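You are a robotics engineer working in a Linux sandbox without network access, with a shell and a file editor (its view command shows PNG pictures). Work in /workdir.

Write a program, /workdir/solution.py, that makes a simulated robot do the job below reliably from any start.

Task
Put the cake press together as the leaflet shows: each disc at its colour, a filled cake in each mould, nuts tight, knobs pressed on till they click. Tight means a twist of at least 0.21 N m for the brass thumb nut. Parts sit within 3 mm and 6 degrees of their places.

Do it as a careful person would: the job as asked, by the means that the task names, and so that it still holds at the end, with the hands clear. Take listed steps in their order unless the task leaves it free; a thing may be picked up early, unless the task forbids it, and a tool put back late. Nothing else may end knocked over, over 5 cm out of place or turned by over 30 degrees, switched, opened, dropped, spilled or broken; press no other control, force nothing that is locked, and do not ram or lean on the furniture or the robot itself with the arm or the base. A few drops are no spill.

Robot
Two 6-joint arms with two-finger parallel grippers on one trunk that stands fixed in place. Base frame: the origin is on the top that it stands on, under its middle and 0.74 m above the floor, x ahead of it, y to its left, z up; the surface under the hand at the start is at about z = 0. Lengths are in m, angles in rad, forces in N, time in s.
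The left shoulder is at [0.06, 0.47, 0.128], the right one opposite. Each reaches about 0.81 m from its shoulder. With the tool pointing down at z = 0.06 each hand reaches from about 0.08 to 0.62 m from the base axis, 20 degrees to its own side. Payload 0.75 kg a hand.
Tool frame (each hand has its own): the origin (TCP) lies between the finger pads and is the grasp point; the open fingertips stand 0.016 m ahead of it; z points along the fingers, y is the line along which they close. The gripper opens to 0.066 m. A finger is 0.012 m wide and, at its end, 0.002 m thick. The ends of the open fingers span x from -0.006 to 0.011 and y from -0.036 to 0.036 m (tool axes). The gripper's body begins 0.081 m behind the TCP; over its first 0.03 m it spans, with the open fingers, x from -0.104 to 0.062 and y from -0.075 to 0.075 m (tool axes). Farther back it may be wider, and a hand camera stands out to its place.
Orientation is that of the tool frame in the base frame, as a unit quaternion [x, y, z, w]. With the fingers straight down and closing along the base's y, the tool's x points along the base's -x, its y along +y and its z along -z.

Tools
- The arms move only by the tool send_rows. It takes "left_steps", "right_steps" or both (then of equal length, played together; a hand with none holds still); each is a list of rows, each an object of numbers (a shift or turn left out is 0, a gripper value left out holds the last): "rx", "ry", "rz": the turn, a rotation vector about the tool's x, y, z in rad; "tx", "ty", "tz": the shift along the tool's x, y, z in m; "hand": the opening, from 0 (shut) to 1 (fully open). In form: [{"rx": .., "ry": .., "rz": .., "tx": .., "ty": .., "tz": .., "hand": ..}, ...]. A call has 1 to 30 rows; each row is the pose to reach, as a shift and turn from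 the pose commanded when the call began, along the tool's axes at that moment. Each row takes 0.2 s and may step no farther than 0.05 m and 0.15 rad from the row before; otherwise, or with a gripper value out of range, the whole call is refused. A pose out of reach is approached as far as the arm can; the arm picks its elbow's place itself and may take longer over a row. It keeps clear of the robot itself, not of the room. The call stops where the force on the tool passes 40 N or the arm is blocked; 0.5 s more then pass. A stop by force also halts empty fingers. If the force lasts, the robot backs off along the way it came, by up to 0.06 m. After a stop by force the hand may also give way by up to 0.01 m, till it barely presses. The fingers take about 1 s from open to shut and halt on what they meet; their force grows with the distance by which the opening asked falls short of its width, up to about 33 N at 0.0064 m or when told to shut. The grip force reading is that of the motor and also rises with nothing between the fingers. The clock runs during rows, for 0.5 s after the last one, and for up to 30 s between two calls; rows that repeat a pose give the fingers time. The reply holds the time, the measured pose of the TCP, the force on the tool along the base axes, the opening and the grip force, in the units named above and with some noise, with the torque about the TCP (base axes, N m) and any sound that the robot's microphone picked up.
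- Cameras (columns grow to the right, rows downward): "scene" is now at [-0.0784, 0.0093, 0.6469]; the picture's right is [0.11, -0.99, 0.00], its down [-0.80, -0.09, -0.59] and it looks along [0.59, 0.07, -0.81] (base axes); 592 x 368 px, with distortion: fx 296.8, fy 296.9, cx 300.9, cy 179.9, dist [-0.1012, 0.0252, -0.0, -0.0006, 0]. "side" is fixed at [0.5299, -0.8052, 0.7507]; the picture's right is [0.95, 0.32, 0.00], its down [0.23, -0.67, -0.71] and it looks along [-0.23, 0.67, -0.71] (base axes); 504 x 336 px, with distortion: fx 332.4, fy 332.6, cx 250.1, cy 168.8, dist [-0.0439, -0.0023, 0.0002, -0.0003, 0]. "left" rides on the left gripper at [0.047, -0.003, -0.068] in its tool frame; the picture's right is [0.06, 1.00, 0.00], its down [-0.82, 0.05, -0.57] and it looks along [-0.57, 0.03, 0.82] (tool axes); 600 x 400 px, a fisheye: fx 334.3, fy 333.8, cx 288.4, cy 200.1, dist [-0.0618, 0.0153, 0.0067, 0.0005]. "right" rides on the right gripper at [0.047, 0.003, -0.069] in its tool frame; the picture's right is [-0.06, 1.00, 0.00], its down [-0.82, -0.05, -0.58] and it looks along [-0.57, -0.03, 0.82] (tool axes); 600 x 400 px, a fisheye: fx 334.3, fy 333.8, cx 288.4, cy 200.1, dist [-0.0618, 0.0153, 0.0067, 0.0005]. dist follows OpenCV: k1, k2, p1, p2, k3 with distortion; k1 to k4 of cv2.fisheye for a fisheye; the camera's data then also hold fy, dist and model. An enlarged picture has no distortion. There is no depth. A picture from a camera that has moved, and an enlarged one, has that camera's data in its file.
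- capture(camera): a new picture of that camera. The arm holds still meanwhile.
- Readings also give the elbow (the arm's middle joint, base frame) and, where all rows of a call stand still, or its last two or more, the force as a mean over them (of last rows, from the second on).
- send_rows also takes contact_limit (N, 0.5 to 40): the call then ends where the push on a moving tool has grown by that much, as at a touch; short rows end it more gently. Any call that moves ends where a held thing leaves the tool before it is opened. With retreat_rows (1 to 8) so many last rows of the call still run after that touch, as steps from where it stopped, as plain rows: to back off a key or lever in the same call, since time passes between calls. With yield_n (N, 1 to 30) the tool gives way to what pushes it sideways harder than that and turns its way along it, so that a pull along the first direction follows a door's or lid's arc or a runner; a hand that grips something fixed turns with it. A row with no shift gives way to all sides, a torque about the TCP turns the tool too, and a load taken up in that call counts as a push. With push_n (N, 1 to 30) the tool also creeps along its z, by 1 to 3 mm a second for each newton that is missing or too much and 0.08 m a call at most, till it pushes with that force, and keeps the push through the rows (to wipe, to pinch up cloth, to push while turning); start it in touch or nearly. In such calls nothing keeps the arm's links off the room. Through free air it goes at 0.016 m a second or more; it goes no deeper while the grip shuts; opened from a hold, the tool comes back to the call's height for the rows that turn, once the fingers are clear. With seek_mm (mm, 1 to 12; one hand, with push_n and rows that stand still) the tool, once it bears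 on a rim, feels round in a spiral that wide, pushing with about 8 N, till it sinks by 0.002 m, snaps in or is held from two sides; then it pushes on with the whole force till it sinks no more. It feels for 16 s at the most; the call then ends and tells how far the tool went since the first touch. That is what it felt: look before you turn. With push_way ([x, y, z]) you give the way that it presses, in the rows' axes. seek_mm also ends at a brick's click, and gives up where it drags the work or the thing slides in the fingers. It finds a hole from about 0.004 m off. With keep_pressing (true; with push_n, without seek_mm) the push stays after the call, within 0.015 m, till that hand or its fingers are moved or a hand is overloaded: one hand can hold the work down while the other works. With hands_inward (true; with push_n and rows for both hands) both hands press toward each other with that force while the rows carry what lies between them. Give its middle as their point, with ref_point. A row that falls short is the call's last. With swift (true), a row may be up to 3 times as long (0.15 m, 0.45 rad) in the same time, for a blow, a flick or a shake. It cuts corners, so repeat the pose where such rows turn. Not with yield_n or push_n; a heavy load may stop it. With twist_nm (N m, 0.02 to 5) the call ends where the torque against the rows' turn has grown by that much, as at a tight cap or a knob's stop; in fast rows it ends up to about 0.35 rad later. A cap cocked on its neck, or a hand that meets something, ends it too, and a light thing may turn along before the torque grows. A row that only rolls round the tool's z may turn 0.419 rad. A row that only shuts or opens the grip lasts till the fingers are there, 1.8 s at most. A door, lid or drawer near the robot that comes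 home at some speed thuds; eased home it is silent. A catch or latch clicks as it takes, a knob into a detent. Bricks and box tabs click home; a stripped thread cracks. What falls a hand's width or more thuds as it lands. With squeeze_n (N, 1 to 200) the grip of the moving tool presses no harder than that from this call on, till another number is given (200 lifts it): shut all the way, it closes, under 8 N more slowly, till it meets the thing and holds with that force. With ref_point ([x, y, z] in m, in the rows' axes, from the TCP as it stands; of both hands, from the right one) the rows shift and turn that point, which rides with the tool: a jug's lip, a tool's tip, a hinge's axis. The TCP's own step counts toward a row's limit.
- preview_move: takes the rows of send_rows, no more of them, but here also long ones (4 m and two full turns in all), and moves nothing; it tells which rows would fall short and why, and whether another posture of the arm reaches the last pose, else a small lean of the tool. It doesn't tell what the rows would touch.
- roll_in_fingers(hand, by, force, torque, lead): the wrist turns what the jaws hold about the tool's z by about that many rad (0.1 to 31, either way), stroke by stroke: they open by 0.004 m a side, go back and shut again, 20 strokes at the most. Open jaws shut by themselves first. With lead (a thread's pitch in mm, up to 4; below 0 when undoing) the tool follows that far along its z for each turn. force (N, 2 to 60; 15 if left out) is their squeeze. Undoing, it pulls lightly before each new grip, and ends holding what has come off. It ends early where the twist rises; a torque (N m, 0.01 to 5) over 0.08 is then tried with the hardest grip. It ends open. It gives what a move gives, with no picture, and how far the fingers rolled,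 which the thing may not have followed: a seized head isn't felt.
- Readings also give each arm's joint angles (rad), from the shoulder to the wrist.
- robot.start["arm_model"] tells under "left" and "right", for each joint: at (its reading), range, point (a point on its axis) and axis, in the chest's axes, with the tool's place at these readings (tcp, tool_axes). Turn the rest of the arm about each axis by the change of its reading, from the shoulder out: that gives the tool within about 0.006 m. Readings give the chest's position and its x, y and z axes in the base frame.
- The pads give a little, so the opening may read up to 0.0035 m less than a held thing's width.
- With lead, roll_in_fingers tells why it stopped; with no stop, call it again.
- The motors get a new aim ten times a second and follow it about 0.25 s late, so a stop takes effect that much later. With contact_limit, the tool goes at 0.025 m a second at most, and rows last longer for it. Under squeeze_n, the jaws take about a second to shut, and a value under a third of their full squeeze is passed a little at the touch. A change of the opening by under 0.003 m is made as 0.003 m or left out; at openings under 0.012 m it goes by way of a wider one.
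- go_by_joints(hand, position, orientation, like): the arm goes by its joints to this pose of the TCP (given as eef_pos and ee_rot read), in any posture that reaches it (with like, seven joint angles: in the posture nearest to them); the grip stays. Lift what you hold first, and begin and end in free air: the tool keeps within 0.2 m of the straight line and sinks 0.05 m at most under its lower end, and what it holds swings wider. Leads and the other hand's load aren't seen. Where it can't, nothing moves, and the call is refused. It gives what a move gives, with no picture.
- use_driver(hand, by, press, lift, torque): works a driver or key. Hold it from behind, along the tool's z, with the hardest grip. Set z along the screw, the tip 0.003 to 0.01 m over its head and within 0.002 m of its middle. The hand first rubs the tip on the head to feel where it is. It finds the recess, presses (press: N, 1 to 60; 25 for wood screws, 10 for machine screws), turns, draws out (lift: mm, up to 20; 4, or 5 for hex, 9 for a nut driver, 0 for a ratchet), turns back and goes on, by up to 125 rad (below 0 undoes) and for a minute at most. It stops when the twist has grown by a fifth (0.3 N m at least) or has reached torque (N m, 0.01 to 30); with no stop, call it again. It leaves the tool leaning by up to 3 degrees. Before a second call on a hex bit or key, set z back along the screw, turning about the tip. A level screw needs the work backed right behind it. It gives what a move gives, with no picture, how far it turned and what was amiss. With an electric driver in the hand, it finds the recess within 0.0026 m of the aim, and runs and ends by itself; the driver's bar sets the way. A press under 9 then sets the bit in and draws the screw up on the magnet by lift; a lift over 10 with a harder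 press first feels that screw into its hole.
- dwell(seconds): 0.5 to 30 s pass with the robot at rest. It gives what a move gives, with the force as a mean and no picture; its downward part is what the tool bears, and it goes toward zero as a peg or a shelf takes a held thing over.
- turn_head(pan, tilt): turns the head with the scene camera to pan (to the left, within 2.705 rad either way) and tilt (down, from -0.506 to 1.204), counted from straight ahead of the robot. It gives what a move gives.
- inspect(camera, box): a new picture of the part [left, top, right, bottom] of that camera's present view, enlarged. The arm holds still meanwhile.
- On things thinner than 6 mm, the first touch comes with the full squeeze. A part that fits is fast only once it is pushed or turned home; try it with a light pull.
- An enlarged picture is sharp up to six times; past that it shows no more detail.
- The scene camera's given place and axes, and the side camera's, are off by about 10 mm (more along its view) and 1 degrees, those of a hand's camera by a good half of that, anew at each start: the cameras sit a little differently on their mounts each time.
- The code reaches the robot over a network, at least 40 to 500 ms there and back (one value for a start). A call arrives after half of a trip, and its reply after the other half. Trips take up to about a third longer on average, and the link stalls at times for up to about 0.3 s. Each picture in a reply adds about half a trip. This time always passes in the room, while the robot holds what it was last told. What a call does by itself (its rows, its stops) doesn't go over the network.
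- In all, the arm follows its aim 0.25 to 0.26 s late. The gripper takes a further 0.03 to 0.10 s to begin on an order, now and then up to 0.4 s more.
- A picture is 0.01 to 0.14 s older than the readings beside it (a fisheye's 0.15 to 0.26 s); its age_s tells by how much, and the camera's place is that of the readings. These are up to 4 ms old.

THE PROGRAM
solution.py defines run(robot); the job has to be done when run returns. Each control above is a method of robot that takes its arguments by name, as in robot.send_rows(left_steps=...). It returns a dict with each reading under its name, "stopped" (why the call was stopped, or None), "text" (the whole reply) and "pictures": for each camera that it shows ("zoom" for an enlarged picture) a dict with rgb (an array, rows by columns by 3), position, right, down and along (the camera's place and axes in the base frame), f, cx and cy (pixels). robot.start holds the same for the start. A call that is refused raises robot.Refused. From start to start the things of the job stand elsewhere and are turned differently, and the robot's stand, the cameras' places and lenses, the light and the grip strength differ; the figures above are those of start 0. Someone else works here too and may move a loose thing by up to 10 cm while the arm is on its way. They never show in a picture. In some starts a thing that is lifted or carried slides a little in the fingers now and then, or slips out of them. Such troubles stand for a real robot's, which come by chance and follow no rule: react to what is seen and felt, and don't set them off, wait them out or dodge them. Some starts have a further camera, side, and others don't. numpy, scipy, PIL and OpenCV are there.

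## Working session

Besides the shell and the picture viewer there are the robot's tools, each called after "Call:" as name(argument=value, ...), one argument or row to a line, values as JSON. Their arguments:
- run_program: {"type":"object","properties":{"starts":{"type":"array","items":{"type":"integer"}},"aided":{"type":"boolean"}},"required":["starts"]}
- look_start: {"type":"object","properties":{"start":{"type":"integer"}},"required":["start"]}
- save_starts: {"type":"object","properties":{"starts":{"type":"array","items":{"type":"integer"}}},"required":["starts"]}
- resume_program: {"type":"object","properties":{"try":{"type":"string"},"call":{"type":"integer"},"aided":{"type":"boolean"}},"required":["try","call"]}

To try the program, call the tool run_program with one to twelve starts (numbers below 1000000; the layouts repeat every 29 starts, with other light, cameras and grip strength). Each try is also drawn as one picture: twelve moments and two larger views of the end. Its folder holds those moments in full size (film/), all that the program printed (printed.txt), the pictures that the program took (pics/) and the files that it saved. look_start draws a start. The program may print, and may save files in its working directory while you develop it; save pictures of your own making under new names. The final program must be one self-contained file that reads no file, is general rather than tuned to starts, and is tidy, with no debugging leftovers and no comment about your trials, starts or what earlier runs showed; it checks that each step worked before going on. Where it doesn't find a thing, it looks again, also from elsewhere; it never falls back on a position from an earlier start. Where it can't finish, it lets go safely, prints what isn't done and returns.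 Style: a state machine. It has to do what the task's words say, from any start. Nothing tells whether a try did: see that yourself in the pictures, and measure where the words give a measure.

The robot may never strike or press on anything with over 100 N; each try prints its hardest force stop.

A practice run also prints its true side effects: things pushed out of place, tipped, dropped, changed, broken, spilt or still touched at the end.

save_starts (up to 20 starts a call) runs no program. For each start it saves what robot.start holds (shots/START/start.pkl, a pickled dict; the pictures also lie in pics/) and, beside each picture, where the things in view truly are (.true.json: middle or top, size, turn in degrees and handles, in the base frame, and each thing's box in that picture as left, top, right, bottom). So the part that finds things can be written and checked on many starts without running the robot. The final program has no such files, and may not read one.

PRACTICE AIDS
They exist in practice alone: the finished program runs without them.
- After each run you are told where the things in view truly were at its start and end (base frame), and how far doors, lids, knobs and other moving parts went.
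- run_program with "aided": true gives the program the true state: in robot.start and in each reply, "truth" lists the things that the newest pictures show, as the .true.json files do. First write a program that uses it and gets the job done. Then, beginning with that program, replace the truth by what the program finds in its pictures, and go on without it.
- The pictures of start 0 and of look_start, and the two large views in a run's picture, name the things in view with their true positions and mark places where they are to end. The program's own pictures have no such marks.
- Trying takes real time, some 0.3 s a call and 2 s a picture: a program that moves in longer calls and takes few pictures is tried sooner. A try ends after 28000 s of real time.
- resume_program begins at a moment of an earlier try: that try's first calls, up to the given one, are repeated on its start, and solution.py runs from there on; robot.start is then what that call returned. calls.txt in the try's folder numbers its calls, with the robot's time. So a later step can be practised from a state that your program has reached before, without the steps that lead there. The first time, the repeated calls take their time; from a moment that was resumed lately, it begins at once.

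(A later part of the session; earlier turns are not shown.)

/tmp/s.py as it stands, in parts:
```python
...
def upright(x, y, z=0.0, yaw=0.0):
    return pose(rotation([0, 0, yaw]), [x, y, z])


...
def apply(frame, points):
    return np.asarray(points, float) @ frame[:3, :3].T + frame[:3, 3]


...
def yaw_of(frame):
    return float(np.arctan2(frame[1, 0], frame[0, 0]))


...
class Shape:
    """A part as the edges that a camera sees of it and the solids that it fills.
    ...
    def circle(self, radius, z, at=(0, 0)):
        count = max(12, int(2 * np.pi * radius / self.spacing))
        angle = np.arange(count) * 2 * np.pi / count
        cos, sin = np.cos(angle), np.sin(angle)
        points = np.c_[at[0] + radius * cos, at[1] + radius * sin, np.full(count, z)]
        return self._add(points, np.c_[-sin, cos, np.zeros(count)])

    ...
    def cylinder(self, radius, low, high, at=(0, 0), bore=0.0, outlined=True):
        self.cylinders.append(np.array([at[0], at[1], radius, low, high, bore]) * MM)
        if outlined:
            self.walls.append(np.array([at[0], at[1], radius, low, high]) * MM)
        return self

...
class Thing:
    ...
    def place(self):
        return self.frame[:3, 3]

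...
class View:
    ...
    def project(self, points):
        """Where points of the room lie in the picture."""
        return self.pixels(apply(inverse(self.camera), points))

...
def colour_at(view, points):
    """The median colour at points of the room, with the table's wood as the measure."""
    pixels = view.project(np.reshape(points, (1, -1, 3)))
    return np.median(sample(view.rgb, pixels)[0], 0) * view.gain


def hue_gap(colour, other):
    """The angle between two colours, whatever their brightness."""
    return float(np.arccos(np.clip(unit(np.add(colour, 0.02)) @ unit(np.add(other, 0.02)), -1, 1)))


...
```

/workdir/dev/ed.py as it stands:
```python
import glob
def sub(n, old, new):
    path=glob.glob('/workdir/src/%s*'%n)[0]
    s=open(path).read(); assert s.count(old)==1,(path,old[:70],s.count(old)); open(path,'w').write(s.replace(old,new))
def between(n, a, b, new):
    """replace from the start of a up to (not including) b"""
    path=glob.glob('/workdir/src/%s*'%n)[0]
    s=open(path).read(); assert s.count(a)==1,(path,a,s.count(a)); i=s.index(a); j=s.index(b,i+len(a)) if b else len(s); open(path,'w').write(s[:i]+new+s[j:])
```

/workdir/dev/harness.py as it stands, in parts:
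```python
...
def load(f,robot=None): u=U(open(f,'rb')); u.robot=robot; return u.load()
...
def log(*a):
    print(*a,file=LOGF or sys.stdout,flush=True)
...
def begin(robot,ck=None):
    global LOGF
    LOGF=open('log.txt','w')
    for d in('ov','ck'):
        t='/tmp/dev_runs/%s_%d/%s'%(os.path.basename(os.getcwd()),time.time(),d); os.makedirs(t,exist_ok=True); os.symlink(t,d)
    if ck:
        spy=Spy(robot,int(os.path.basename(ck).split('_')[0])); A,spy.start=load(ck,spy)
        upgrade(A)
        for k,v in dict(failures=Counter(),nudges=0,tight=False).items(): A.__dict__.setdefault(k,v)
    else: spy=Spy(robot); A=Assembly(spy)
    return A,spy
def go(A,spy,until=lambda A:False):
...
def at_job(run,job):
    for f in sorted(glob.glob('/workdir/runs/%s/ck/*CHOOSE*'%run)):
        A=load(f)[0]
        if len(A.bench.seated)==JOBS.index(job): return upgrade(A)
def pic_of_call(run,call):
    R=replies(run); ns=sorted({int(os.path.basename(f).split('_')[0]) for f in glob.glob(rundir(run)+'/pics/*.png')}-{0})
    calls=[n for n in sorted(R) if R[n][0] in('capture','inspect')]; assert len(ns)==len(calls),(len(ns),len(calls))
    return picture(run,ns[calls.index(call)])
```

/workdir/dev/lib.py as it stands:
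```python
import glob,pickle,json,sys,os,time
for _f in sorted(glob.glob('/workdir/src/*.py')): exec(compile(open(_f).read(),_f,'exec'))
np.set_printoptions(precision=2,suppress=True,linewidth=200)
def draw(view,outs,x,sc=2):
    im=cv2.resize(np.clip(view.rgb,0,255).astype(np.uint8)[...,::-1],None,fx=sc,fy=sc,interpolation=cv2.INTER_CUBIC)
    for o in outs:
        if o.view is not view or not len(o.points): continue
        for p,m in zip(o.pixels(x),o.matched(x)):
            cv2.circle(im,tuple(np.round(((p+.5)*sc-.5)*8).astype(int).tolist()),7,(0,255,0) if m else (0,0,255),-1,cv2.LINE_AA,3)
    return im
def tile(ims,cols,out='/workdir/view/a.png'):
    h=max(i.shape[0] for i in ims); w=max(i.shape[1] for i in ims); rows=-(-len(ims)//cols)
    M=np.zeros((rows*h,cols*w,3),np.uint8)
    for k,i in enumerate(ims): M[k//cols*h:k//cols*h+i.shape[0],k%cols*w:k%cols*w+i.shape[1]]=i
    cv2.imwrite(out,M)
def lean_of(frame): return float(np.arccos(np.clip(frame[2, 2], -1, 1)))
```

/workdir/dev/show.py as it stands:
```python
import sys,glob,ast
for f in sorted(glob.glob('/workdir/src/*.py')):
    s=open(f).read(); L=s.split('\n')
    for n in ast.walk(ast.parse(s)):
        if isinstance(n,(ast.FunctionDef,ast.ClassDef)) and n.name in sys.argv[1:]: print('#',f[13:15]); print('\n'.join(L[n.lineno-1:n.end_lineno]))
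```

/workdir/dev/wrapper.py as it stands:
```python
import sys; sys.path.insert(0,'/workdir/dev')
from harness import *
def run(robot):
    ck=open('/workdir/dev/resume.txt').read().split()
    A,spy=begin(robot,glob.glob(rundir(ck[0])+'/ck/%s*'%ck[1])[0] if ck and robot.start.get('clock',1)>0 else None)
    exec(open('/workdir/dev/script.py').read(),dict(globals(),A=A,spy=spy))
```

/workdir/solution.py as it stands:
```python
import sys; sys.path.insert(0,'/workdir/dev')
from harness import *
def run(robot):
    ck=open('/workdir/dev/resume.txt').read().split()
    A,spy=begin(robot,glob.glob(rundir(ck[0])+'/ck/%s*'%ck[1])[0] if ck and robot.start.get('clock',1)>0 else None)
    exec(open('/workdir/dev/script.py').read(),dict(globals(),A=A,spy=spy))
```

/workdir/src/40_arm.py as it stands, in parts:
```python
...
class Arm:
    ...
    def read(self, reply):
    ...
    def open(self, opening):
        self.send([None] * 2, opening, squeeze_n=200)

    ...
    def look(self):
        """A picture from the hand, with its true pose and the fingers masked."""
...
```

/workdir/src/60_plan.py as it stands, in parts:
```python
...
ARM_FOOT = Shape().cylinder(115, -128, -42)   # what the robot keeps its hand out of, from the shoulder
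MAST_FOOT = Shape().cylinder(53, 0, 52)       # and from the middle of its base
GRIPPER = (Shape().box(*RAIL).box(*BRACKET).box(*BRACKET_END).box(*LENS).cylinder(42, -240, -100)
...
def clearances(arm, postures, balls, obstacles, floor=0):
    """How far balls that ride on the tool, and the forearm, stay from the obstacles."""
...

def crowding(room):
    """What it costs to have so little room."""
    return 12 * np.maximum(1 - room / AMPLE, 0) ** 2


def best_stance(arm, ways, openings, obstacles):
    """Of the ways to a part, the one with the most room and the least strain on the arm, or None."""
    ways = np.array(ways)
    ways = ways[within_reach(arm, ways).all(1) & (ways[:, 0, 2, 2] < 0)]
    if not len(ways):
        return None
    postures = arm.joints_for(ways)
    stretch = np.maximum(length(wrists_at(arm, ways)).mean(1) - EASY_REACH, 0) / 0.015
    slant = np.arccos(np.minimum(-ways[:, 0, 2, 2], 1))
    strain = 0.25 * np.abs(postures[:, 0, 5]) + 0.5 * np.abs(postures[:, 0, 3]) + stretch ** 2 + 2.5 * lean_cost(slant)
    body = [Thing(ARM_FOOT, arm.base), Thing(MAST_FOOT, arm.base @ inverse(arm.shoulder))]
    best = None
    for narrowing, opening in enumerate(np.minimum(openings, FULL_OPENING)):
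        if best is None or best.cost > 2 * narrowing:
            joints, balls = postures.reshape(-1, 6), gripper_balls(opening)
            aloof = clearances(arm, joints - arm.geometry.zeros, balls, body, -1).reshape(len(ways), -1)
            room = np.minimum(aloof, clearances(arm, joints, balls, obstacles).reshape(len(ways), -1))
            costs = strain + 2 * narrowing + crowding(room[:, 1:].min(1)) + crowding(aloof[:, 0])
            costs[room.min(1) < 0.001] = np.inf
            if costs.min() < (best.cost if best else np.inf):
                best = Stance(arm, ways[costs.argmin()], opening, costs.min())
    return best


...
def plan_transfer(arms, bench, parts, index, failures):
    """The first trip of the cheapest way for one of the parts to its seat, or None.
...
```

```bash
cd /workdir/dev; cat > /tmp/e.py <<'E'
import sys; sys.path.insert(0,'.')
from ed import *
sub('60','''            aloof = clearances(arm, joints - arm.geometry.zeros, balls, body, -1).reshape(len(ways), -1)
            room = np.minimum(aloof, clearances(arm, joints, balls, obstacles).reshape(len(ways), -1))
            costs = strain + 2 * narrowing + crowding(room[:, 1:].min(1)) + crowding(aloof[:, 0])
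''','''            room = np.minimum(clearances(arm, joints - arm.geometry.zeros, balls, body, -1),
                              clearances(arm, joints, balls, obstacles)).reshape(len(ways), -1)
            costs = strain + 2 * narrowing + 12 * np.maximum(1 - room[:, 1:].min(1) / AMPLE, 0) ** 2
''')
sub('60','''def crowding(room):
    """What it costs to have so little room."""
    return 12 * np.maximum(1 - room / AMPLE, 0) ** 2


''','')
sub('60','cylinder(53, 0, 52)','cylinder(56, 0, 52)')
E
python /tmp/e.py; sed -i "s/dict(failures=Counter(),nudges=0,tight=False)/dict(failures=Counter(),nudges=0,tight=False,unchecked=set())/" harness.py; grep -n "CHOOSE.* \(nut\|cake\)\|SINK\|Setback" ../runs/085_start197/log.txt ../runs/085_start200/log.txt | cut -c1-170; cat > /tmp/a.py <<'E'
from harness import *
A=at_job('085_start197',(NUT,1))
nut=[p for p in A.bench.loose if p.kind is NUT][0]; print(nut.place)
for xy in ((-.005,-.066),(-.005,-.069),(-.005,-.075),(-.005,-.085),(.05,-.05),(.07,0),(.02,.07)):
    nut.frame=upright(*xy); t=time.time()
    T=plan_transfer(A.arms,A.bench,[nut],1,Counter())
    print(xy,T and (T.pick.arm.hand,round(T.grip.lean/DEG),T.grip.shallow,T.final,round(T.pick.cost,1),round(T.cost,1),round(yaw_of(T.pick.tool)/DEG),T.pick.opening),round(time.time()-t))
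E
python -c "
import sys; sys.path.insert(0,'.')
exec(open('/tmp/a.py').read())"
```

```text
../runs/085_start197/log.txt:251:CHOOSE #312 t=617 cpu=1.9 cake 0 right final from [363.6 -353.3 4.0] lean 20 cost 3.0
../runs/085_start197/log.txt:266:  SINK_CAKE #340 t=674 cpu=0.1 
../runs/085_start197/log.txt:277:CHOOSE #373 t=730 cpu=1.3 cake 1 right final from [214.2 -350.5 4.0] lean 0 cost 0.0
../runs/085_start197/log.txt:293:  SINK_CAKE #397 t=790 cpu=0.1 
../runs/085_start197/log.txt:304:CHOOSE #426 t=827 cpu=0.9 cake 2 right final from [289.0 -351.8 4.0] lean 0 cost 0.0
../runs/085_start197/log.txt:320:  SINK_CAKE #447 t=870 cpu=0.0 
../runs/085_start197/log.txt:441:!! Setback in CARRY: the right arm was stopped: stopped in row 14 (right hand): the held thing left the tool; the commanded pose is now t
../runs/085_start197/log.txt:541:CHOOSE #725 t=1359 cpu=14.7 nut 0 right to [110.0 60.0] from [78.3 -119.6 -0.0] lean 0 cost 4.1
../runs/085_start197/log.txt:563:CHOOSE #749 t=1414 cpu=1.5 nut 0 left final from [110.4 60.5 0.0] lean 0 cost 0.1
../runs/085_start197/log.txt:602:CHOOSE #840 t=1595 cpu=0.5 nut 1 right final from [14.4 -136.5 -0.0] lean 0 cost 0.1
../runs/085_start200/log.txt:213:CHOOSE #264 t=570 cpu=1.9 cake 0 right final from [373.5 -413.4 4.0] lean 0 cost 1.0
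../runs/085_start200/log.txt:229:  SINK_CAKE #291 t=634 cpu=0.1 
../runs/085_start200/log.txt:245:CHOOSE #339 t=732 cpu=1.4 cake 1 right final from [223.9 -410.3 4.0] lean 0 cost 0.0
../runs/085_start200/log.txt:261:  SINK_CAKE #368 t=806 cpu=0.1 
../runs/085_start200/log.txt:272:CHOOSE #394 t=847 cpu=1.0 cake 2 right final from [298.7 -411.7 4.0] lean 0 cost 0.0
../runs/085_start200/log.txt:288:  SINK_CAKE #415 t=900 cpu=0.0 
../runs/085_start200/log.txt:425:CHOOSE #579 t=1192 cpu=10.9 nut 0 right to [110.0 60.0] from [155.8 -238.8 0.0] lean 0 cost 4.1
../runs/085_start200/log.txt:446:CHOOSE #603 t=1249 cpu=1.4 nut 0 left final from [109.8 59.6 0.0] lean 0 cost 0.1
../runs/085_start200/log.txt:485:CHOOSE #695 t=1448 cpu=0.4 nut 1 right final from [118.6 -298.0 0.0] lean 0 cost 0.1
[ 0.01 -0.14 -0.  ]
(-0.005, -0.066) ('right', -20, True, False, np.float64(4.0), np.float64(15.7), 80, np.float64(0.043000000000000003)) 10
(-0.005, -0.069) ('right', -20, True, False, np.float64(2.8), np.float64(14.4), 80, np.float64(0.043000000000000003)) 9
(-0.005, -0.075) ('right', -20, False, False, np.float64(4.3), np.float64(10.0), 80, np.float64(0.043000000000000003)) 7
(-0.005, -0.085) ('right', -20, False, False, np.float64(2.2), np.float64(7.9), 80, np.float64(0.043000000000000003)) 7
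(0.05, -0.05) ('right', 30, False, False, np.float64(4.7), np.float64(11.8), -50, np.float64(0.043000000000000003)) 9
(0.07, 0) ('right', 30, False, False, np.float64(4.0), np.float64(11.1), 0, np.float64(0.043000000000000003)) 10
(0.02, 0.07) ('left', -20, True, False, np.float64(6.2), np.float64(17.8), -110, np.float64(0.043000000000000003)) 10
```

```bash
cd /workdir/dev; ls ../runs/085_start197/ck/ | grep 0840; ls ../runs/085_start200/ck/ | grep 0368; echo "085_start197 0840_CHOOSE" > resume.txt; cat > script.py <<'E'
r=spy.dwell(seconds=.5)
for a in A.arms: a.read(r); a.command=None
A.state=State.SURVEY
go(A,spy,lambda A:(NUT,1) in A.bench.seated or A.state is State.SCREW)
E
cmp wrapper.py ../solution.py
```

```text
0840_ACCEPT.pkl
0840_APPROACH.pkl
0840_CHOOSE.pkl
0368_SINK_CAKE.pkl
```

Call:
resume_program(
  try="084_start197",
  call=747,
  aided=true,
)

```text
start 197: the program ran to its end; ended at 1645 s after 136 calls; force stops 0; side effects: none; picture: runs/089_start197/film.png
truly, at the start (base frame, m): red pattern disc middle [0.324, 0.206, 0.007], turned 163.0 degrees; tall ring mould middle [0.222, 0.417, 0.025], turned -89.0 degrees; filled cake middle [0.215, -0.351, 0.017], turned -91.0 degrees; plunger middle [0.133, -0.228, 0.057], turned 43.0 degrees; yellow pattern disc middle [0.406, 0.21, 0.007], turned -162.0 degrees; tall ring mould middle [0.374, 0.306, 0.025], turned -76.0 degrees; filled cake middle [0.29, -0.353, 0.017], turned -21.0 degrees; plunger middle [0.233, -0.226, 0.057], turned -109.0 degrees; green pattern disc middle [0.288, 0.309, 0.007], turned -126.0 degrees; tall ring mould middle [0.528, 0.316, 0.025], turned 23.0 degrees; filled cake middle [0.365, -0.354, 0.017], turned 49.0 degrees; plunger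 middle [0.419, -0.235, 0.057], turned -20.0 degrees; guide bar middle [0.377, -0.025, 0.006], turned -99.0 degrees; black knob middle [0.112, 0.215, 0.014], turned 42.0 degrees; black knob middle [0.059, 0.304, 0.014], turned -89.0 degrees; black knob middle [0.187, 0.354, 0.014], turned -87.0 degrees
truly, at the end (base frame, m): red pattern disc middle [0.251, 0.097, 0.023], turned 126.0 degrees; tall ring mould middle [0.251, 0.098, 0.041], turned -130.0 degrees; filled cake middle [0.249, 0.015, 0.043], turned -58.0 degrees; plunger middle [0.25, 0.014, 0.113], turned 43.0 degrees; tall ring mould middle [0.251, -0.067, 0.041], turned -116.0 degrees; filled cake middle [0.25, -0.067, 0.043], turned 17.0 degrees; plunger middle [0.25, -0.067, 0.113], turned -98.0 degrees; green pattern disc middle [0.251, -0.068, 0.023], turned -154.0 degrees; tall ring mould middle [0.25, 0.015, 0.041], turned -27.0 degrees; filled cake middle [0.251, 0.096, 0.043], turned 93.0 degrees; plunger middle [0.251, 0.097, 0.113], turned 50.0 degrees; guide bar middle [0.25, 0.014, 0.108], turned -90.0 degrees; black knob middle [0.112, 0.215, 0.014], turned 42.0 degrees; black knob middle [0.059, 0.304, 0.014], turned -89.0 degrees; black knob middle [0.187, 0.354, 0.014], turned -87.0 degrees; brass thumb nut middle [0.25, 0.153, 0.123], turned -63.0 degrees
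Setback in CARRY: the right hand has come too near the robot's body
Setback in CARRY: the right arm was stopped: stopped in row 13 (right hand): the held thing left the tool; the commanded pose is now the measured one
```

```bash
cd /workdir/dev; cut -c1-220 $(ls -d ../runs/* | tail -1)/log.txt | head -70
```

```text
  SURVEY #841 t=1324 cpu=4.2 
  CALIBRATE #853 t=1324 cpu=0.0 
  SEARCH #853 t=1324 cpu=0.0 
CHOOSE #853 t=1324 cpu=9.9 nut 1 right to [120.0 0.0] from [-0.0 -72.6 -0.0] lean 20 cost 13.3
    ov1 find_part nut m=0.81 [-0.5 1.5 0.0 0.0 0.0 0.0]
    ov2 nut_by_lobes nut m=0.89 [0.0 0.1 0.1 0.0 0.0 -2.3]
    ov3 find_part nut m=0.71 [-0.3 -1.4 0.1 0.0 0.0 0.0]
    ov4 nut_by_lobes nut m=0.92 [0.1 -0.0 -0.3 0.0 0.0 -5.6]
  APPROACH #853 t=1365 cpu=0.7 
    #867 send_rows: right hand out of reach, approached as far as the arm can: row 1 (row 1: the arm would meet the robot's body; short by 0.004 m and 0.0 rad)
  GRASP #864 t=1370 cpu=0.0 w=29.2 part-goal [-120.5 -72.4 0.0]
    ov5 nut_by_lobes nut m=0.83 [-0.6 -0.0 0.0 -0.0 0.0 -2.1]
    ov6 nut_by_lobes nut m=0.85 [-1.1 -0.0 0.4 0.8 31.5 -0.5]
    #870 send_rows: right hand out of reach, approached as far as the arm can: row 1 (row 1: the arm would meet the robot's body; short by 0.006 m and 0.017 rad)
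!! Setback in CARRY: the right hand has come too near the robot's body
  CARRY #867 t=1374 cpu=1.5 w=29.2 part-goal [-120.7 -82.1 0.5]
  RECOVER #871 t=1375 cpu=0.0 w=29.2 part-goal [-121.3 -82.1 0.3]
    ov7 nut_by_lobes nut m=0.80 [-0.6 -0.0 0.0 -0.0 0.0 -2.0]
    ov8 nut_by_lobes nut m=0.85 [-1.1 -0.0 0.4 0.7 31.3 -0.0]
    #875 send_rows: heard: thud / stopped in row 13 (right hand): the held thing left the tool; the commanded pose is now the measured one
!! Setback in CARRY: the right arm was stopped: stopped in row 13 (right hand): the held thing left the tool; the commanded pose is now the measured one
  CARRY #872 t=1381 cpu=1.5 w=0.0 part-goal [-121.0 -81.4 193.8]
  RECOVER #875 t=1383 cpu=0.0 
  SURVEY #877 t=1402 cpu=4.3 
  CALIBRATE #891 t=1402 cpu=0.0 
  SEARCH #891 t=1402 cpu=0.0 
CHOOSE #891 t=1402 cpu=0.8 nut 1 right final from [105.8 -94.5 -0.0] lean 0 cost 0.0
    ov9 find_part nut m=0.45 [2.0 -0.1 0.1 -0.0 0.0 -0.0]
    ov10 nut_by_lobes nut m=0.43 [0.0 0.3 0.1 -0.0 0.0 155.2]
    ov11 nut_by_lobes nut m=0.63 [0.0 0.0 0.1 -0.0 0.0 55.0]
  APPROACH #891 t=1420 cpu=2.0 
CHOOSE #896 t=1420 cpu=74.8 nut 1 right to [270.0 -507.1] from [107.8 -94.1 18.0] lean 40 cost 29.8
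    ov12 find_part nut m=0.80 [-0.1 0.5 0.2 0.0 -0.0 -0.0]
    ov13 nut_by_lobes nut m=0.77 [-0.0 -0.0 -0.1 0.0 -0.0 -80.3]
    ov14 find_part nut m=0.77 [0.2 -0.2 0.2 0.0 -0.0 -0.0]
    ov15 nut_by_lobes nut m=0.79 [0.0 0.0 -0.0 -0.0 0.0 -22.6]
  APPROACH #896 t=1460 cpu=0.5 
  GRASP #902 t=1468 cpu=0.1 w=28.6 part-goal [-160.9 413.1 17.7]
    ov16 nut_by_lobes nut m=0.80 [0.1 -0.1 -0.0 -0.0 -0.0 -7.5]
    ov17 nut_by_lobes nut m=0.85 [-0.0 -0.1 -0.4 -0.3 -18.7 -18.0]
    ov18 nut_by_lobes nut m=0.80 [0.1 -0.1 -0.0 -0.0 -0.0 0.7]
    ov19 nut_by_lobes nut m=0.84 [0.0 -0.1 -0.4 -1.7 -23.1 11.8]
    ov20 nut_by_lobes nut m=0.81 [0.1 -0.1 -0.0 0.0 0.0 11.0]
    ov21 nut_by_lobes nut m=0.81 [0.0 -0.1 -0.4 2.5 -15.2 12.6]
  CARRY #907 t=1491 cpu=3.4 w=28.6 part-goal [-0.7 -0.2 25.2]
    ov22 nut_by_lobes nut m=0.85 [0.1 -0.1 -0.0 -0.0 -0.0 -3.7]
    ov23 nut_by_lobes nut m=0.84 [0.1 -0.1 -0.1 -2.6 -2.2 -3.3]
  ALIGN #917 t=1494 cpu=0.5 w=28.6 part-goal [-0.1 -0.6 3.1]
  LOWER #919 t=1495 cpu=0.0 
  RELEASE #920 t=1500 cpu=0.0 
    ov24 find_placed nut m=0.57 [2.9 -0.4 0.0 0.0 0.0 -1.0]
  VERIFY #922 t=1500 cpu=0.1 part-goal [2.8 -0.9 0.0] tilt 90.0 
CHOOSE #923 t=1500 cpu=72.9 nut 1 right to [261.8 -515.3] from [272.8 -507.9 14.6] lean 30 cost 13.9
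    ov25 find_part nut m=0.55 [0.4 0.3 -0.1 -0.0 -0.0 7.7]
    ov26 nut_by_lobes nut m=0.52 [-0.3 -0.2 0.0 -0.0 -0.0 69.4]
    ov27 nut_by_lobes nut m=0.53 [-0.4 -0.2 0.0 -0.0 -0.0 -80.0]
    ov28 find_part nut m=0.58 [-0.2 -0.0 -0.2 0.0 -0.0 -0.4]
    ov29 nut_by_lobes nut m=0.53 [-0.1 -0.1 0.0 -0.0 -0.0 68.1]
    ov30 nut_by_lobes nut m=0.54 [-0.1 -0.2 0.0 -0.0 -0.0 -46.3]
  APPROACH #923 t=1542 cpu=3.8 
  GRASP #929 t=1550 cpu=0.0 w=29.2 part-goal [12.4 7.5 24.1]
    ov31 nut_by_lobes nut m=0.64 [-0.2 -0.0 -0.0 0.0 -0.0 40.6]
    ov32 nut_by_lobes nut m=0.63 [0.0 -0.0 -0.1 -1.5 -0.5 -71.7]
    ov33 nut_by_lobes nut m=0.63 [-0.2 -0.0 -0.0 0.0 -0.0 39.7]
    ov34 nut_by_lobes nut m=0.63 [-0.0 -0.0 -0.1 -1.7 -2.6 -73.9]
    ov35 nut_by_lobes nut m=0.64 [-0.3 -0.0 -0.0 0.0 -0.0 102.8]
    ov36 nut_by_lobes nut m=0.63 [-0.0 -0.0 -0.1 -1.4 0.3 -21.9]
  CARRY #932 t=1563 cpu=1.4 w=29.2 part-goal [-1.2 -0.2 24.1]
    ov37 nut_by_lobes nut m=0.65 [-0.3 -0.0 -0.0 0.0 -0.0 119.0]
    ov38 nut_by_lobes nut m=0.63 [-0.0 -0.0 -0.1 -1.4 -1.5 -19.5]
```

```bash
cd /workdir/dev; grep -v "^    ov" ../runs/089_start197/log.txt | cut -c1-200 | tail -26; echo "085_start200 0368_SINK" > resume.txt; cat > script.py <<'E'
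r=spy.dwell(seconds=.5)
for a in A.arms: a.read(r); a.command=None
A.setbacks[A.job]+=1
A.state=State.RECOVER
go(A,spy,lambda A:(PLUNGER,0) in A.bench.seated)
E
```

```text
CHOOSE #891 t=1402 cpu=0.8 nut 1 right final from [105.8 -94.5 -0.0] lean 0 cost 0.0
  APPROACH #891 t=1420 cpu=2.0 
CHOOSE #896 t=1420 cpu=74.8 nut 1 right to [270.0 -507.1] from [107.8 -94.1 18.0] lean 40 cost 29.8
  APPROACH #896 t=1460 cpu=0.5 
  GRASP #902 t=1468 cpu=0.1 w=28.6 part-goal [-160.9 413.1 17.7]
  CARRY #907 t=1491 cpu=3.4 w=28.6 part-goal [-0.7 -0.2 25.2]
  ALIGN #917 t=1494 cpu=0.5 w=28.6 part-goal [-0.1 -0.6 3.1]
  LOWER #919 t=1495 cpu=0.0 
  RELEASE #920 t=1500 cpu=0.0 
  VERIFY #922 t=1500 cpu=0.1 part-goal [2.8 -0.9 0.0] tilt 90.0 
CHOOSE #923 t=1500 cpu=72.9 nut 1 right to [261.8 -515.3] from [272.8 -507.9 14.6] lean 30 cost 13.9
  APPROACH #923 t=1542 cpu=3.8 
  GRASP #929 t=1550 cpu=0.0 w=29.2 part-goal [12.4 7.5 24.1]
  CARRY #932 t=1563 cpu=1.4 w=29.2 part-goal [-1.2 -0.2 24.1]
  ALIGN #941 t=1566 cpu=0.4 w=29.2 part-goal [-0.4 1.1 3.6]
  LOWER #943 t=1568 cpu=0.0 
  RELEASE #944 t=1572 cpu=0.0 
  VERIFY #946 t=1577 cpu=0.4 part-goal [1.7 2.0 -0.0] tilt 47.0 
CHOOSE #951 t=1577 cpu=68.5 nut 1 right final from [263.5 -513.3 5.8] lean 47 cost 5.8
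  APPROACH #951 t=1616 cpu=0.5 
  GRASP #957 t=1622 cpu=0.0 w=28.9 part-goal [13.8 -390.7 -92.6]
  CARRY #960 t=1638 cpu=1.6 w=28.6 part-goal [0.7 -0.8 22.2]
  ALIGN #969 t=1640 cpu=0.7 w=28.6 part-goal [-0.0 -0.4 12.9]
  PERCH_NUT #972 t=1642 cpu=0.3 
  RELEASE #974 t=1645 cpu=0.0 
  VERIFY #976 t=1645 cpu=0.0 part-goal [-0.3 0.7 7.1] tilt 0.1 
```

Call:
resume_program(
  try="084_start200",
  call=370,
  aided=true,
)

```text
start 200: the program ran to its end; ended at 1093 s after 156 calls; force stops 0; side effects: none; picture: runs/090_start200/film.png
truly, at the start (base frame, m): red pattern disc middle [0.415, 0.262, 0.007], turned -28.0 degrees; tall ring mould middle [0.294, 0.369, 0.025], turned 10.0 degrees; filled cake middle [0.225, -0.411, 0.017], turned -91.0 degrees; plunger middle [0.284, -0.292, 0.057], turned 113.0 degrees; yellow pattern disc middle [0.391, 0.105, 0.007], turned -47.0 degrees; tall ring mould middle [0.404, 0.423, 0.025], turned 60.0 degrees; filled cake middle [0.3, -0.413, 0.017], turned -21.0 degrees; plunger middle [0.362, -0.137, 0.057], turned -54.0 degrees; green pattern disc middle [0.304, 0.253, 0.007], turned -61.0 degrees; tall ring mould middle [0.605, 0.257, 0.025], turned 80.0 degrees; filled cake middle [0.375, -0.414, 0.017], turned 49.0 degrees; plunger middle [0.491, -0.319, 0.057], turned -167.0 degrees; guide bar middle [0.137, -0.016, 0.006], turned -97.0 degrees; black knob middle [0.057, 0.152, 0.014], turned -65.0 degrees; black knob middle [0.126, 0.209, 0.014], turned -71.0 degrees; black knob middle [0.111, 0.315, 0.014], turned -169.0 degrees
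truly, at the end (base frame, m): red pattern disc middle [0.25, 0.046, 0.023], turned -49.0 degrees; tall ring mould middle [0.25, -0.034, 0.041], turned -39.0 degrees; filled cake middle [0.25, -0.035, 0.043], turned -33.0 degrees; plunger middle [0.284, -0.292, 0.057], turned 113.0 degrees; yellow pattern disc middle [0.249, -0.035, 0.023], turned -67.0 degrees; tall ring mould middle [0.25, 0.046, 0.041], turned 9.0 degrees; filled cake middle [0.25, -0.117, 0.043], turned 30.0 degrees; plunger middle [0.362, -0.137, 0.057], turned -54.0 degrees; green pattern disc middle [0.251, -0.117, 0.023], turned -90.0 degrees; tall ring mould middle [0.25, -0.118, 0.041], turned -179.0 degrees; filled cake middle [0.25, 0.046, 0.043], turned 105.0 degrees; plunger middle [0.25, 0.047, 0.113], turned -120.0 degrees; guide bar middle [0.137, -0.016, 0.006], turned -97.0 degrees; black knob middle [0.057, 0.152, 0.014], turned -65.0 degrees; black knob middle [0.126, 0.209, 0.014], turned -71.0 degrees; black knob middle [0.111, 0.315, 0.014], turned -169.0 degrees
```

```bash
cd /workdir/dev; cut -c1-220 $(ls -d ../runs/* | tail -1)/log.txt | head -70
```

```text
  RECOVER #369 t=789 cpu=0.0 
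  SURVEY #371 t=801 cpu=9.6 
  CALIBRATE #383 t=801 cpu=0.0 
  SEARCH #383 t=801 cpu=0.0 
CHOOSE #383 t=801 cpu=0.0 
    ov1 cake_in cake m=0.30 [1.3 -1.6 0.0 0.0 0.0 0.0]
  CHECK_MOULD #383 t=829 cpu=1.0 
    ov2 find_receiver mould m=0.85 [-0.1 -0.1 -0.0 -0.0 0.0 0.0]
    ov3 cake_in cake m=0.30 [1.3 -1.5 0.0 0.0 0.0 -0.0]
  VERIFY_CAKE #388 t=829 cpu=0.2 part-goal [1.2 -0.7 0.0] tilt 0.0 TRUE [2.5 -0.2 10.0] tilt 41
  LEVEL_CAKE #389 t=840 cpu=0.1 
  VIEW_CAKE #393 t=846 cpu=0.8 
    ov4 find_receiver mould m=0.80 [-0.8 0.3 -0.0 -0.0 0.0 0.0]
    ov5 cake_in cake m=0.90 [0.1 -0.1 -0.0 0.0 -0.0 -0.0]
  VERIFY_CAKE #396 t=846 cpu=0.2 part-goal [-0.8 0.9 -0.0] tilt 0.0 TRUE [0.5 -0.2 0.0] tilt 0
  ACCEPT #397 t=846 cpu=0.0 
CHOOSE #397 t=846 cpu=0.0 
  CHECK_MOULD #397 t=853 cpu=0.8 
CHOOSE #401 t=853 cpu=1.7 cake 2 right final from [298.7 -411.7 4.0] lean 0 cost 0.0
    ov6 find_part cake m=0.93 [-0.1 -0.4 0.0 0.0 0.0 -0.0]
    ov7 shows_dome cake m=0.90 [-0.0 0.0 0.1 0.0 0.0 -0.0]
    ov8 find_part cake m=0.81 [0.1 -0.1 0.0 0.0 0.0 -0.0]
    ov9 shows_dome cake m=0.81 [-0.0 -0.0 0.0 0.0 0.0 -0.0]
  APPROACH #401 t=867 cpu=0.6 
  GRASP #407 t=876 cpu=0.0 w=41.0 part-goal [49.4 -295.6 -11.6]
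    ov10 part_in_fingers cake m=0.75 [0.2 -0.0 0.0 -0.0 0.0 -0.0]
    ov11 part_in_fingers cake m=0.67 [0.2 -0.0 0.0 -0.0 0.0 -0.0]
    ov12 part_in_fingers cake m=0.62 [0.2 -0.0 0.0 -0.0 0.0 -0.0]
  CARRY #410 t=893 cpu=0.8 w=41.0 part-goal [-0.3 0.7 47.9]
    ov13 part_in_fingers cake m=0.75 [0.2 -0.0 0.0 -0.0 0.0 -0.0]
    ov14 find_receiver mould m=0.82 [0.1 -1.7 0.0 0.0 0.0 0.0]
    ov15 part_in_fingers cake m=0.65 [0.2 -0.0 0.0 -0.0 0.0 -0.0]
    ov16 find_receiver mould m=0.84 [0.1 0.1 0.0 -0.0 0.0 -0.0]
  ALIGN #419 t=898 cpu=0.3 w=41.0 part-goal [0.1 -0.7 38.6]
  SINK_CAKE #423 t=912 cpu=0.1 
  VIEW_CAKE #429 t=918 cpu=0.8 
    ov17 find_receiver mould m=0.85 [0.2 0.4 -0.0 -0.0 0.0 -0.0]
    ov18 cake_in cake m=0.80 [-1.3 -0.1 0.0 0.0 -0.0 0.0]
  VERIFY_CAKE #432 t=918 cpu=0.1 part-goal [-1.0 -0.7 0.0] tilt 0.0 TRUE [-0.5 -0.2 0.0] tilt 0
  CENTRE_CAKE #433 t=949 cpu=0.2 
  VIEW_CAKE #447 t=954 cpu=0.8 
    ov19 find_receiver mould m=0.86 [-0.1 -0.8 -0.0 0.0 0.0 0.0]
    ov20 cake_in cake m=0.90 [-0.2 0.3 0.0 -0.0 -0.0 -0.0]
  VERIFY_CAKE #450 t=954 cpu=0.1 part-goal [-0.4 -0.5 0.0] tilt 0.0 TRUE [0.5 -0.2 0.0] tilt 0
  ACCEPT #451 t=954 cpu=0.0 
CHOOSE #451 t=954 cpu=1.0 plunger 0 right final from [489.2 -317.8 -0.0] lean 10 cost 2.8
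    ov21 find_part plunger m=0.84 [-0.7 -0.4 -0.3 -0.0 0.0 0.0]
    ov22 find_part plunger m=0.80 [0.3 -0.4 -0.2 -0.0 -0.0 0.0]
  APPROACH #451 t=966 cpu=0.4 
  GRASP #457 t=974 cpu=0.0 w=10.6 part-goal [238.0 -366.3 -43.4]
    ov23 part_in_fingers plunger m=0.83 [-0.3 0.0 0.0 0.0 0.0 -0.0]
    ov24 <genexpr> plunger m=0.90 [-0.4 0.0 0.5 3.3 -7.8 -0.0]
    ov25 <genexpr> plunger m=0.91 [-0.4 0.0 0.5 3.9 -7.7 -0.0]
    ov26 part_in_fingers plunger m=0.83 [-0.3 0.0 0.0 0.0 0.0 -0.0]
    ov27 <genexpr> plunger m=0.89 [-0.5 0.0 0.6 3.4 -8.2 -0.0]
    ov28 <genexpr> plunger m=0.89 [-0.5 0.0 0.6 3.5 -8.8 -0.0]
    ov29 part_in_fingers plunger m=0.79 [-0.3 0.0 0.0 0.0 0.0 -0.0]
    ov30 <genexpr> plunger m=0.83 [-0.3 -0.0 0.1 3.5 1.9 -0.0]
    ov31 <genexpr> plunger m=0.84 [-0.5 -0.0 0.5 4.7 -11.8 -0.0]
  CARRY #460 t=991 cpu=1.1 w=10.6 part-goal [0.7 0.8 23.1]
    ov32 part_in_fingers plunger m=0.80 [-0.3 0.0 0.0 0.0 0.0 -0.0]
    ov33 <genexpr> plunger m=0.84 [-0.4 -0.0 0.7 4.1 -8.4 -0.0]
    ov34 <genexpr> plunger m=0.84 [-0.2 -0.0 0.2 3.5 3.4 -0.0]
    ov35 find_receiver mould m=0.78 [0.6 0.9 0.0 -0.0 0.0 0.0]
    ov36 part_in_fingers plunger m=0.77 [-0.2 0.0 0.0 0.0 0.0 -0.0]
    ov37 <genexpr> plunger m=0.79 [-0.1 0.0 0.2 2.9 5.4 -0.0]
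    ov38 <genexpr> plunger m=0.85 [-0.3 0.0 0.6 3.0 -5.5 -0.0]
    ov39 find_receiver mould m=0.80 [-0.2 0.3 0.0 -0.0 0.0 0.0]
  ALIGN #469 t=1000 cpu=0.6 w=10.6 part-goal [0.3 0.9 13.2]
  ENTER #475 t=1007 cpu=0.1 w=10.6 part-goal [-0.5 -1.0 5.0]
```

```bash
cd /workdir/dev; : > resume.txt; echo "go(A,spy)" > script.py; python show.py hue_gap colour_at PASTRY; grep -n "^PASTRY" ../src/*; cat > /tmp/a.py <<'E'
from harness import *
ims=[]
for run in sorted(os.path.basename(d) for d in glob.glob('/workdir/runs/08[05]_*')):
    L=open('/workdir/runs/%s/log.txt'%run).read().split('\n'); job=None; out=[]
    for l in L:
        w=l.split()
        if l.startswith('CHOOSE') and len(w)>6: job=(w[4],int(w[5]),'final' in l)
        if len(w)>1 and job and ((w[0]=='VERIFY' and job[0]=='mould' and job[2]) or w[0]=='VERIFY_CAKE'):
            n=int(w[1][1:]); f=glob.glob('/workdir/runs/%s/ck/%04d_*.pkl'%(run,n))
            f=[x for x in f if 'VERIFY' in x][0]; A=load(f)[0]; pic=pic_of_call(run,n+1)
            class F:
                def capture(s,camera): return {'pictures':{camera:pic}}
            A.arm.robot=F(); view=A.arm.look()
            mould=A.transfer.part if job[0]=='mould' else A.bench.seated[MOULD,job[1]]
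            pts=apply(upright(*mould.place[:2],CAKE.seat),Shape().circle(12,24).points)
            c=colour_at(view,pts)
            out.append('%s%d %.2f/%.2f'%(job[0][0],job[1],hue_gap(c,PASTRY),c.max()))
            if job[:2]==('mould',1):
                im=cv2.resize(np.ascontiguousarray(pic['rgb'][...,::-1]),(600,400))
                for p in view.project(pts): cv2.circle(im,tuple(int(v) for v in p),1,(0,0,255))
                ims.append(im[40:280,150:450])
    print(run,' '.join(out))
while len(ims)%5: ims.append(0*ims[0])
cv2.imwrite('/workdir/view/a.png',np.vstack([np.hstack(ims[i:i+5]) for i in range(0,len(ims),5)]))
E
python -c "
import sys; sys.path.insert(0,'.')
exec(open('/tmp/a.py').read())"
```

```text
# 35
def colour_at(view, points):
    """The median colour at points of the room, with the table's wood as the measure."""
    pixels = view.project(np.reshape(points, (1, -1, 3)))
    return np.median(sample(view.rgb, pixels)[0], 0) * view.gain
# 35
def hue_gap(colour, other):
    """The angle between two colours, whatever their brightness."""
    return float(np.arccos(np.clip(unit(np.add(colour, 0.02)) @ unit(np.add(other, 0.02)), -1, 1)))
../src/25_parts.py:82:PASTRY = np.array([0.97, 0.88, 0.57])
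080_start181 m0 0.18/0.09 m1 0.14/0.11 m2 0.26/0.10 c0 0.02/0.55 c0 0.02/0.60 c1 0.02/0.59 c1 0.02/0.58 c2 0.02/0.60 c2 0.02/0.59
080_start182 m0 0.23/0.11 m1 0.26/0.25 m2 0.20/0.08 c0 0.02/0.56 c0 0.02/0.57 c1 0.01/0.57 c1 0.02/0.57 c2 0.02/0.53 c2 0.02/0.55
080_start183 m0 0.35/0.11 m1 0.20/0.11 m2 0.21/0.08 c0 0.01/0.58 c0 0.01/0.59 c1 0.01/0.55 c1 0.02/0.56 c2 0.01/0.56 c2 0.02/0.57
080_start184 m0 0.20/0.11 m1 0.11/0.12 m2 0.12/0.07 c0 0.01/0.64 c0 0.01/0.66 c1 0.02/0.63 c1 0.02/0.64 c1 0.02/0.66 c2 0.01/0.64 c2 0.02/0.64
080_start185 m0 0.23/0.09 m1 0.12/0.09 m2 0.23/0.09 c0 0.00/0.54 c0 0.01/0.55 c1 0.00/0.48 c1 0.01/0.49 c1 0.01/0.52 c2 0.02/0.53 c2 0.01/0.51
080_start186 m0 0.25/0.10 m1 0.18/0.12 m2 0.21/0.10 c0 0.01/0.51 c0 0.02/0.52 c1 0.01/0.53 c1 0.02/0.53 c2 0.02/0.54 c2 0.02/0.54
080_start187 m0 0.16/0.08 m1 0.15/0.11 m2 0.22/0.08 c0 0.01/0.57 c0 0.00/0.58 c1 0.02/0.61 c1 0.02/0.61 c2 0.01/0.58 c2 0.01/0.59
080_start188 m0 0.19/0.09 m1 0.13/0.11 m2 0.12/0.06 c0 0.02/0.63 c0 0.01/0.60 c1 0.01/0.55 c1 0.01/0.62 c2 0.02/0.63 c2 0.02/0.64
080_start189 m0 0.24/0.11 m1 0.14/0.10 m2 0.16/0.09 c0 0.02/0.63 c0 0.01/0.68 c1 0.01/0.65 c1 0.01/0.64 c2 0.01/0.63 c2 0.02/0.66
080_start190 m0 0.17/0.08 m1 0.25/0.21 m2 0.21/0.10 c0 0.01/0.65 c0 0.01/0.65 c1 0.01/0.64 c1 0.01/0.67 c2 0.02/0.64 c2 0.01/0.66
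080_start191 m0 0.16/0.07 m1 0.15/0.09 m2 0.21/0.08 c0 0.01/0.56 c0 0.00/0.57 c1 0.01/0.56 c1 0.01/0.57 c2 0.01/0.57 c2 0.01/0.54
080_start192 m0 0.23/0.09 m1 0.13/0.09 m2 0.15/0.08 c0 0.00/0.59 c0 0.00/0.57 c1 0.01/0.54 c1 0.01/0.57 c2 0.01/0.59 c2 0.02/0.57
085_start197 m0 0.19/0.11 m1 0.16/0.14 m2 0.18/0.10 c0 0.01/0.68 c0 0.01/0.72 c1 0.00/0.75 c1 0.01/0.75 c2 0.01/0.75 c2 0.01/0.74
085_start200 m0 0.22/0.11 m1 0.16/0.14 m2 0.23/0.09 c0 0.02/0.59 c0 0.02/0.61 c0 0.01/0.60 c1 0.02/0.60 c1 0.02/0.59 c2 0.02/0.56 c2 0.02/0.57
```

View /workdir/view/a.png

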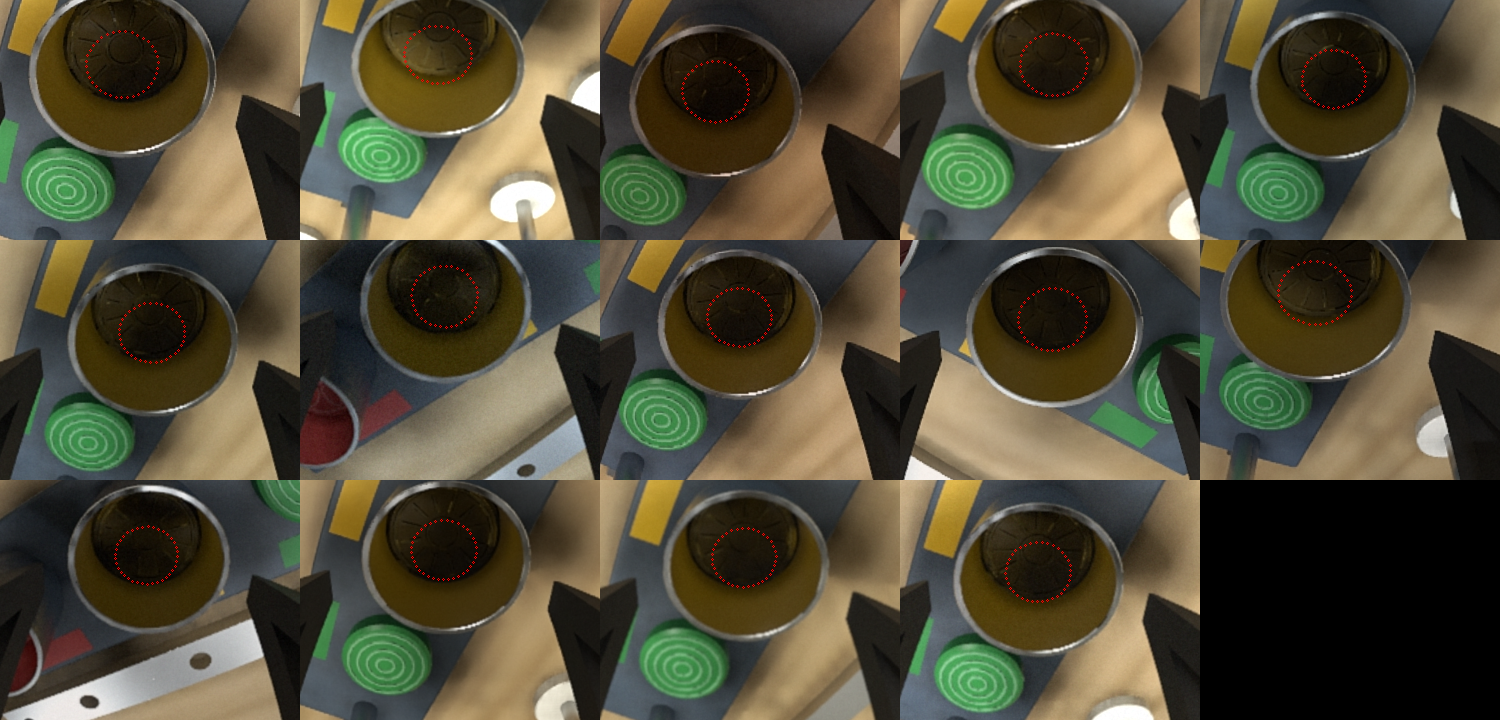

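```bash
cd /workdir; ls; cat dev/resume.txt; cd dev; python show.py cake_in; du -sh /workdir
```

```text
dev
pics
runs
shots
solution.py
src
src_064
src_071
src_084
start0
view
# 35
def cake_in(mould, view):
    """The cake that lies in the mould, where the view shows it, or None if the mould is empty."""
    cake = Thing(SUNK_CAKE, upright(*mould.place[:2], CAKE.seat), CAKE)
    colour = colour_at(view, apply(cake.frame, Shape().circle(12, 24).points))
    if colour.max() < 0.25 or hue_gap(colour, PASTRY) > 0.09:
        return None
    return measure(cake, view.unshaded(), (0.003, 0.003, 0, 0, 0, 0), [Thing(MOULD_MOUTH, mould.frame)],
                   trials=twists(x=span(0.004, 0.001), y=span(0.004, 0.001)))
3.8G	/workdir
```

```bash
cd /workdir/dev; python - <<'E'
from ed import *
sub('35','if colour.max() < 0.25 or hue_gap(colour, PASTRY) > 0.09:','if colour.max() < 0.3 or hue_gap(colour, PASTRY) > 0.07:')
E
python build.py; cd ..; cp -r src src_091; cp solution.py dev/solution_091.py; wc -l solution.py; head -30 solution.py; du -sh runs/* | sort -h | tail -5; df -h /workdir | tail -1
```

```text
2553 lines
2553 solution.py
"""Assembles the cake press with two arms."""

import itertools
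from collections import Counter
from contextlib import suppress
from copy import copy
from dataclasses import dataclass, replace
from enum import Enum
from functools import cache, cached_property, partial

import cv2
import numpy as np
from scipy.optimize import least_squares
from scipy.sparse.csgraph import dijkstra
from scipy.spatial.transform import Rotation


# ---------------------------------------------------------------------------
# Rigid motions
# ---------------------------------------------------------------------------

MM = 0.001
DEG = np.pi / 180
UP = np.array([0.0, 0.0, 1.0])


def rotation(vector):
    """The rotation matrix of a rotation vector."""
    return cv2.Rodrigues(np.asarray(vector, float))[0]

88M	runs/084_start195
89M	runs/080_start187
90M	runs/080_start189
93M	runs/080_start188
121M	runs/080_start184
/dev/vda        252G   32G   50G  39% /
```

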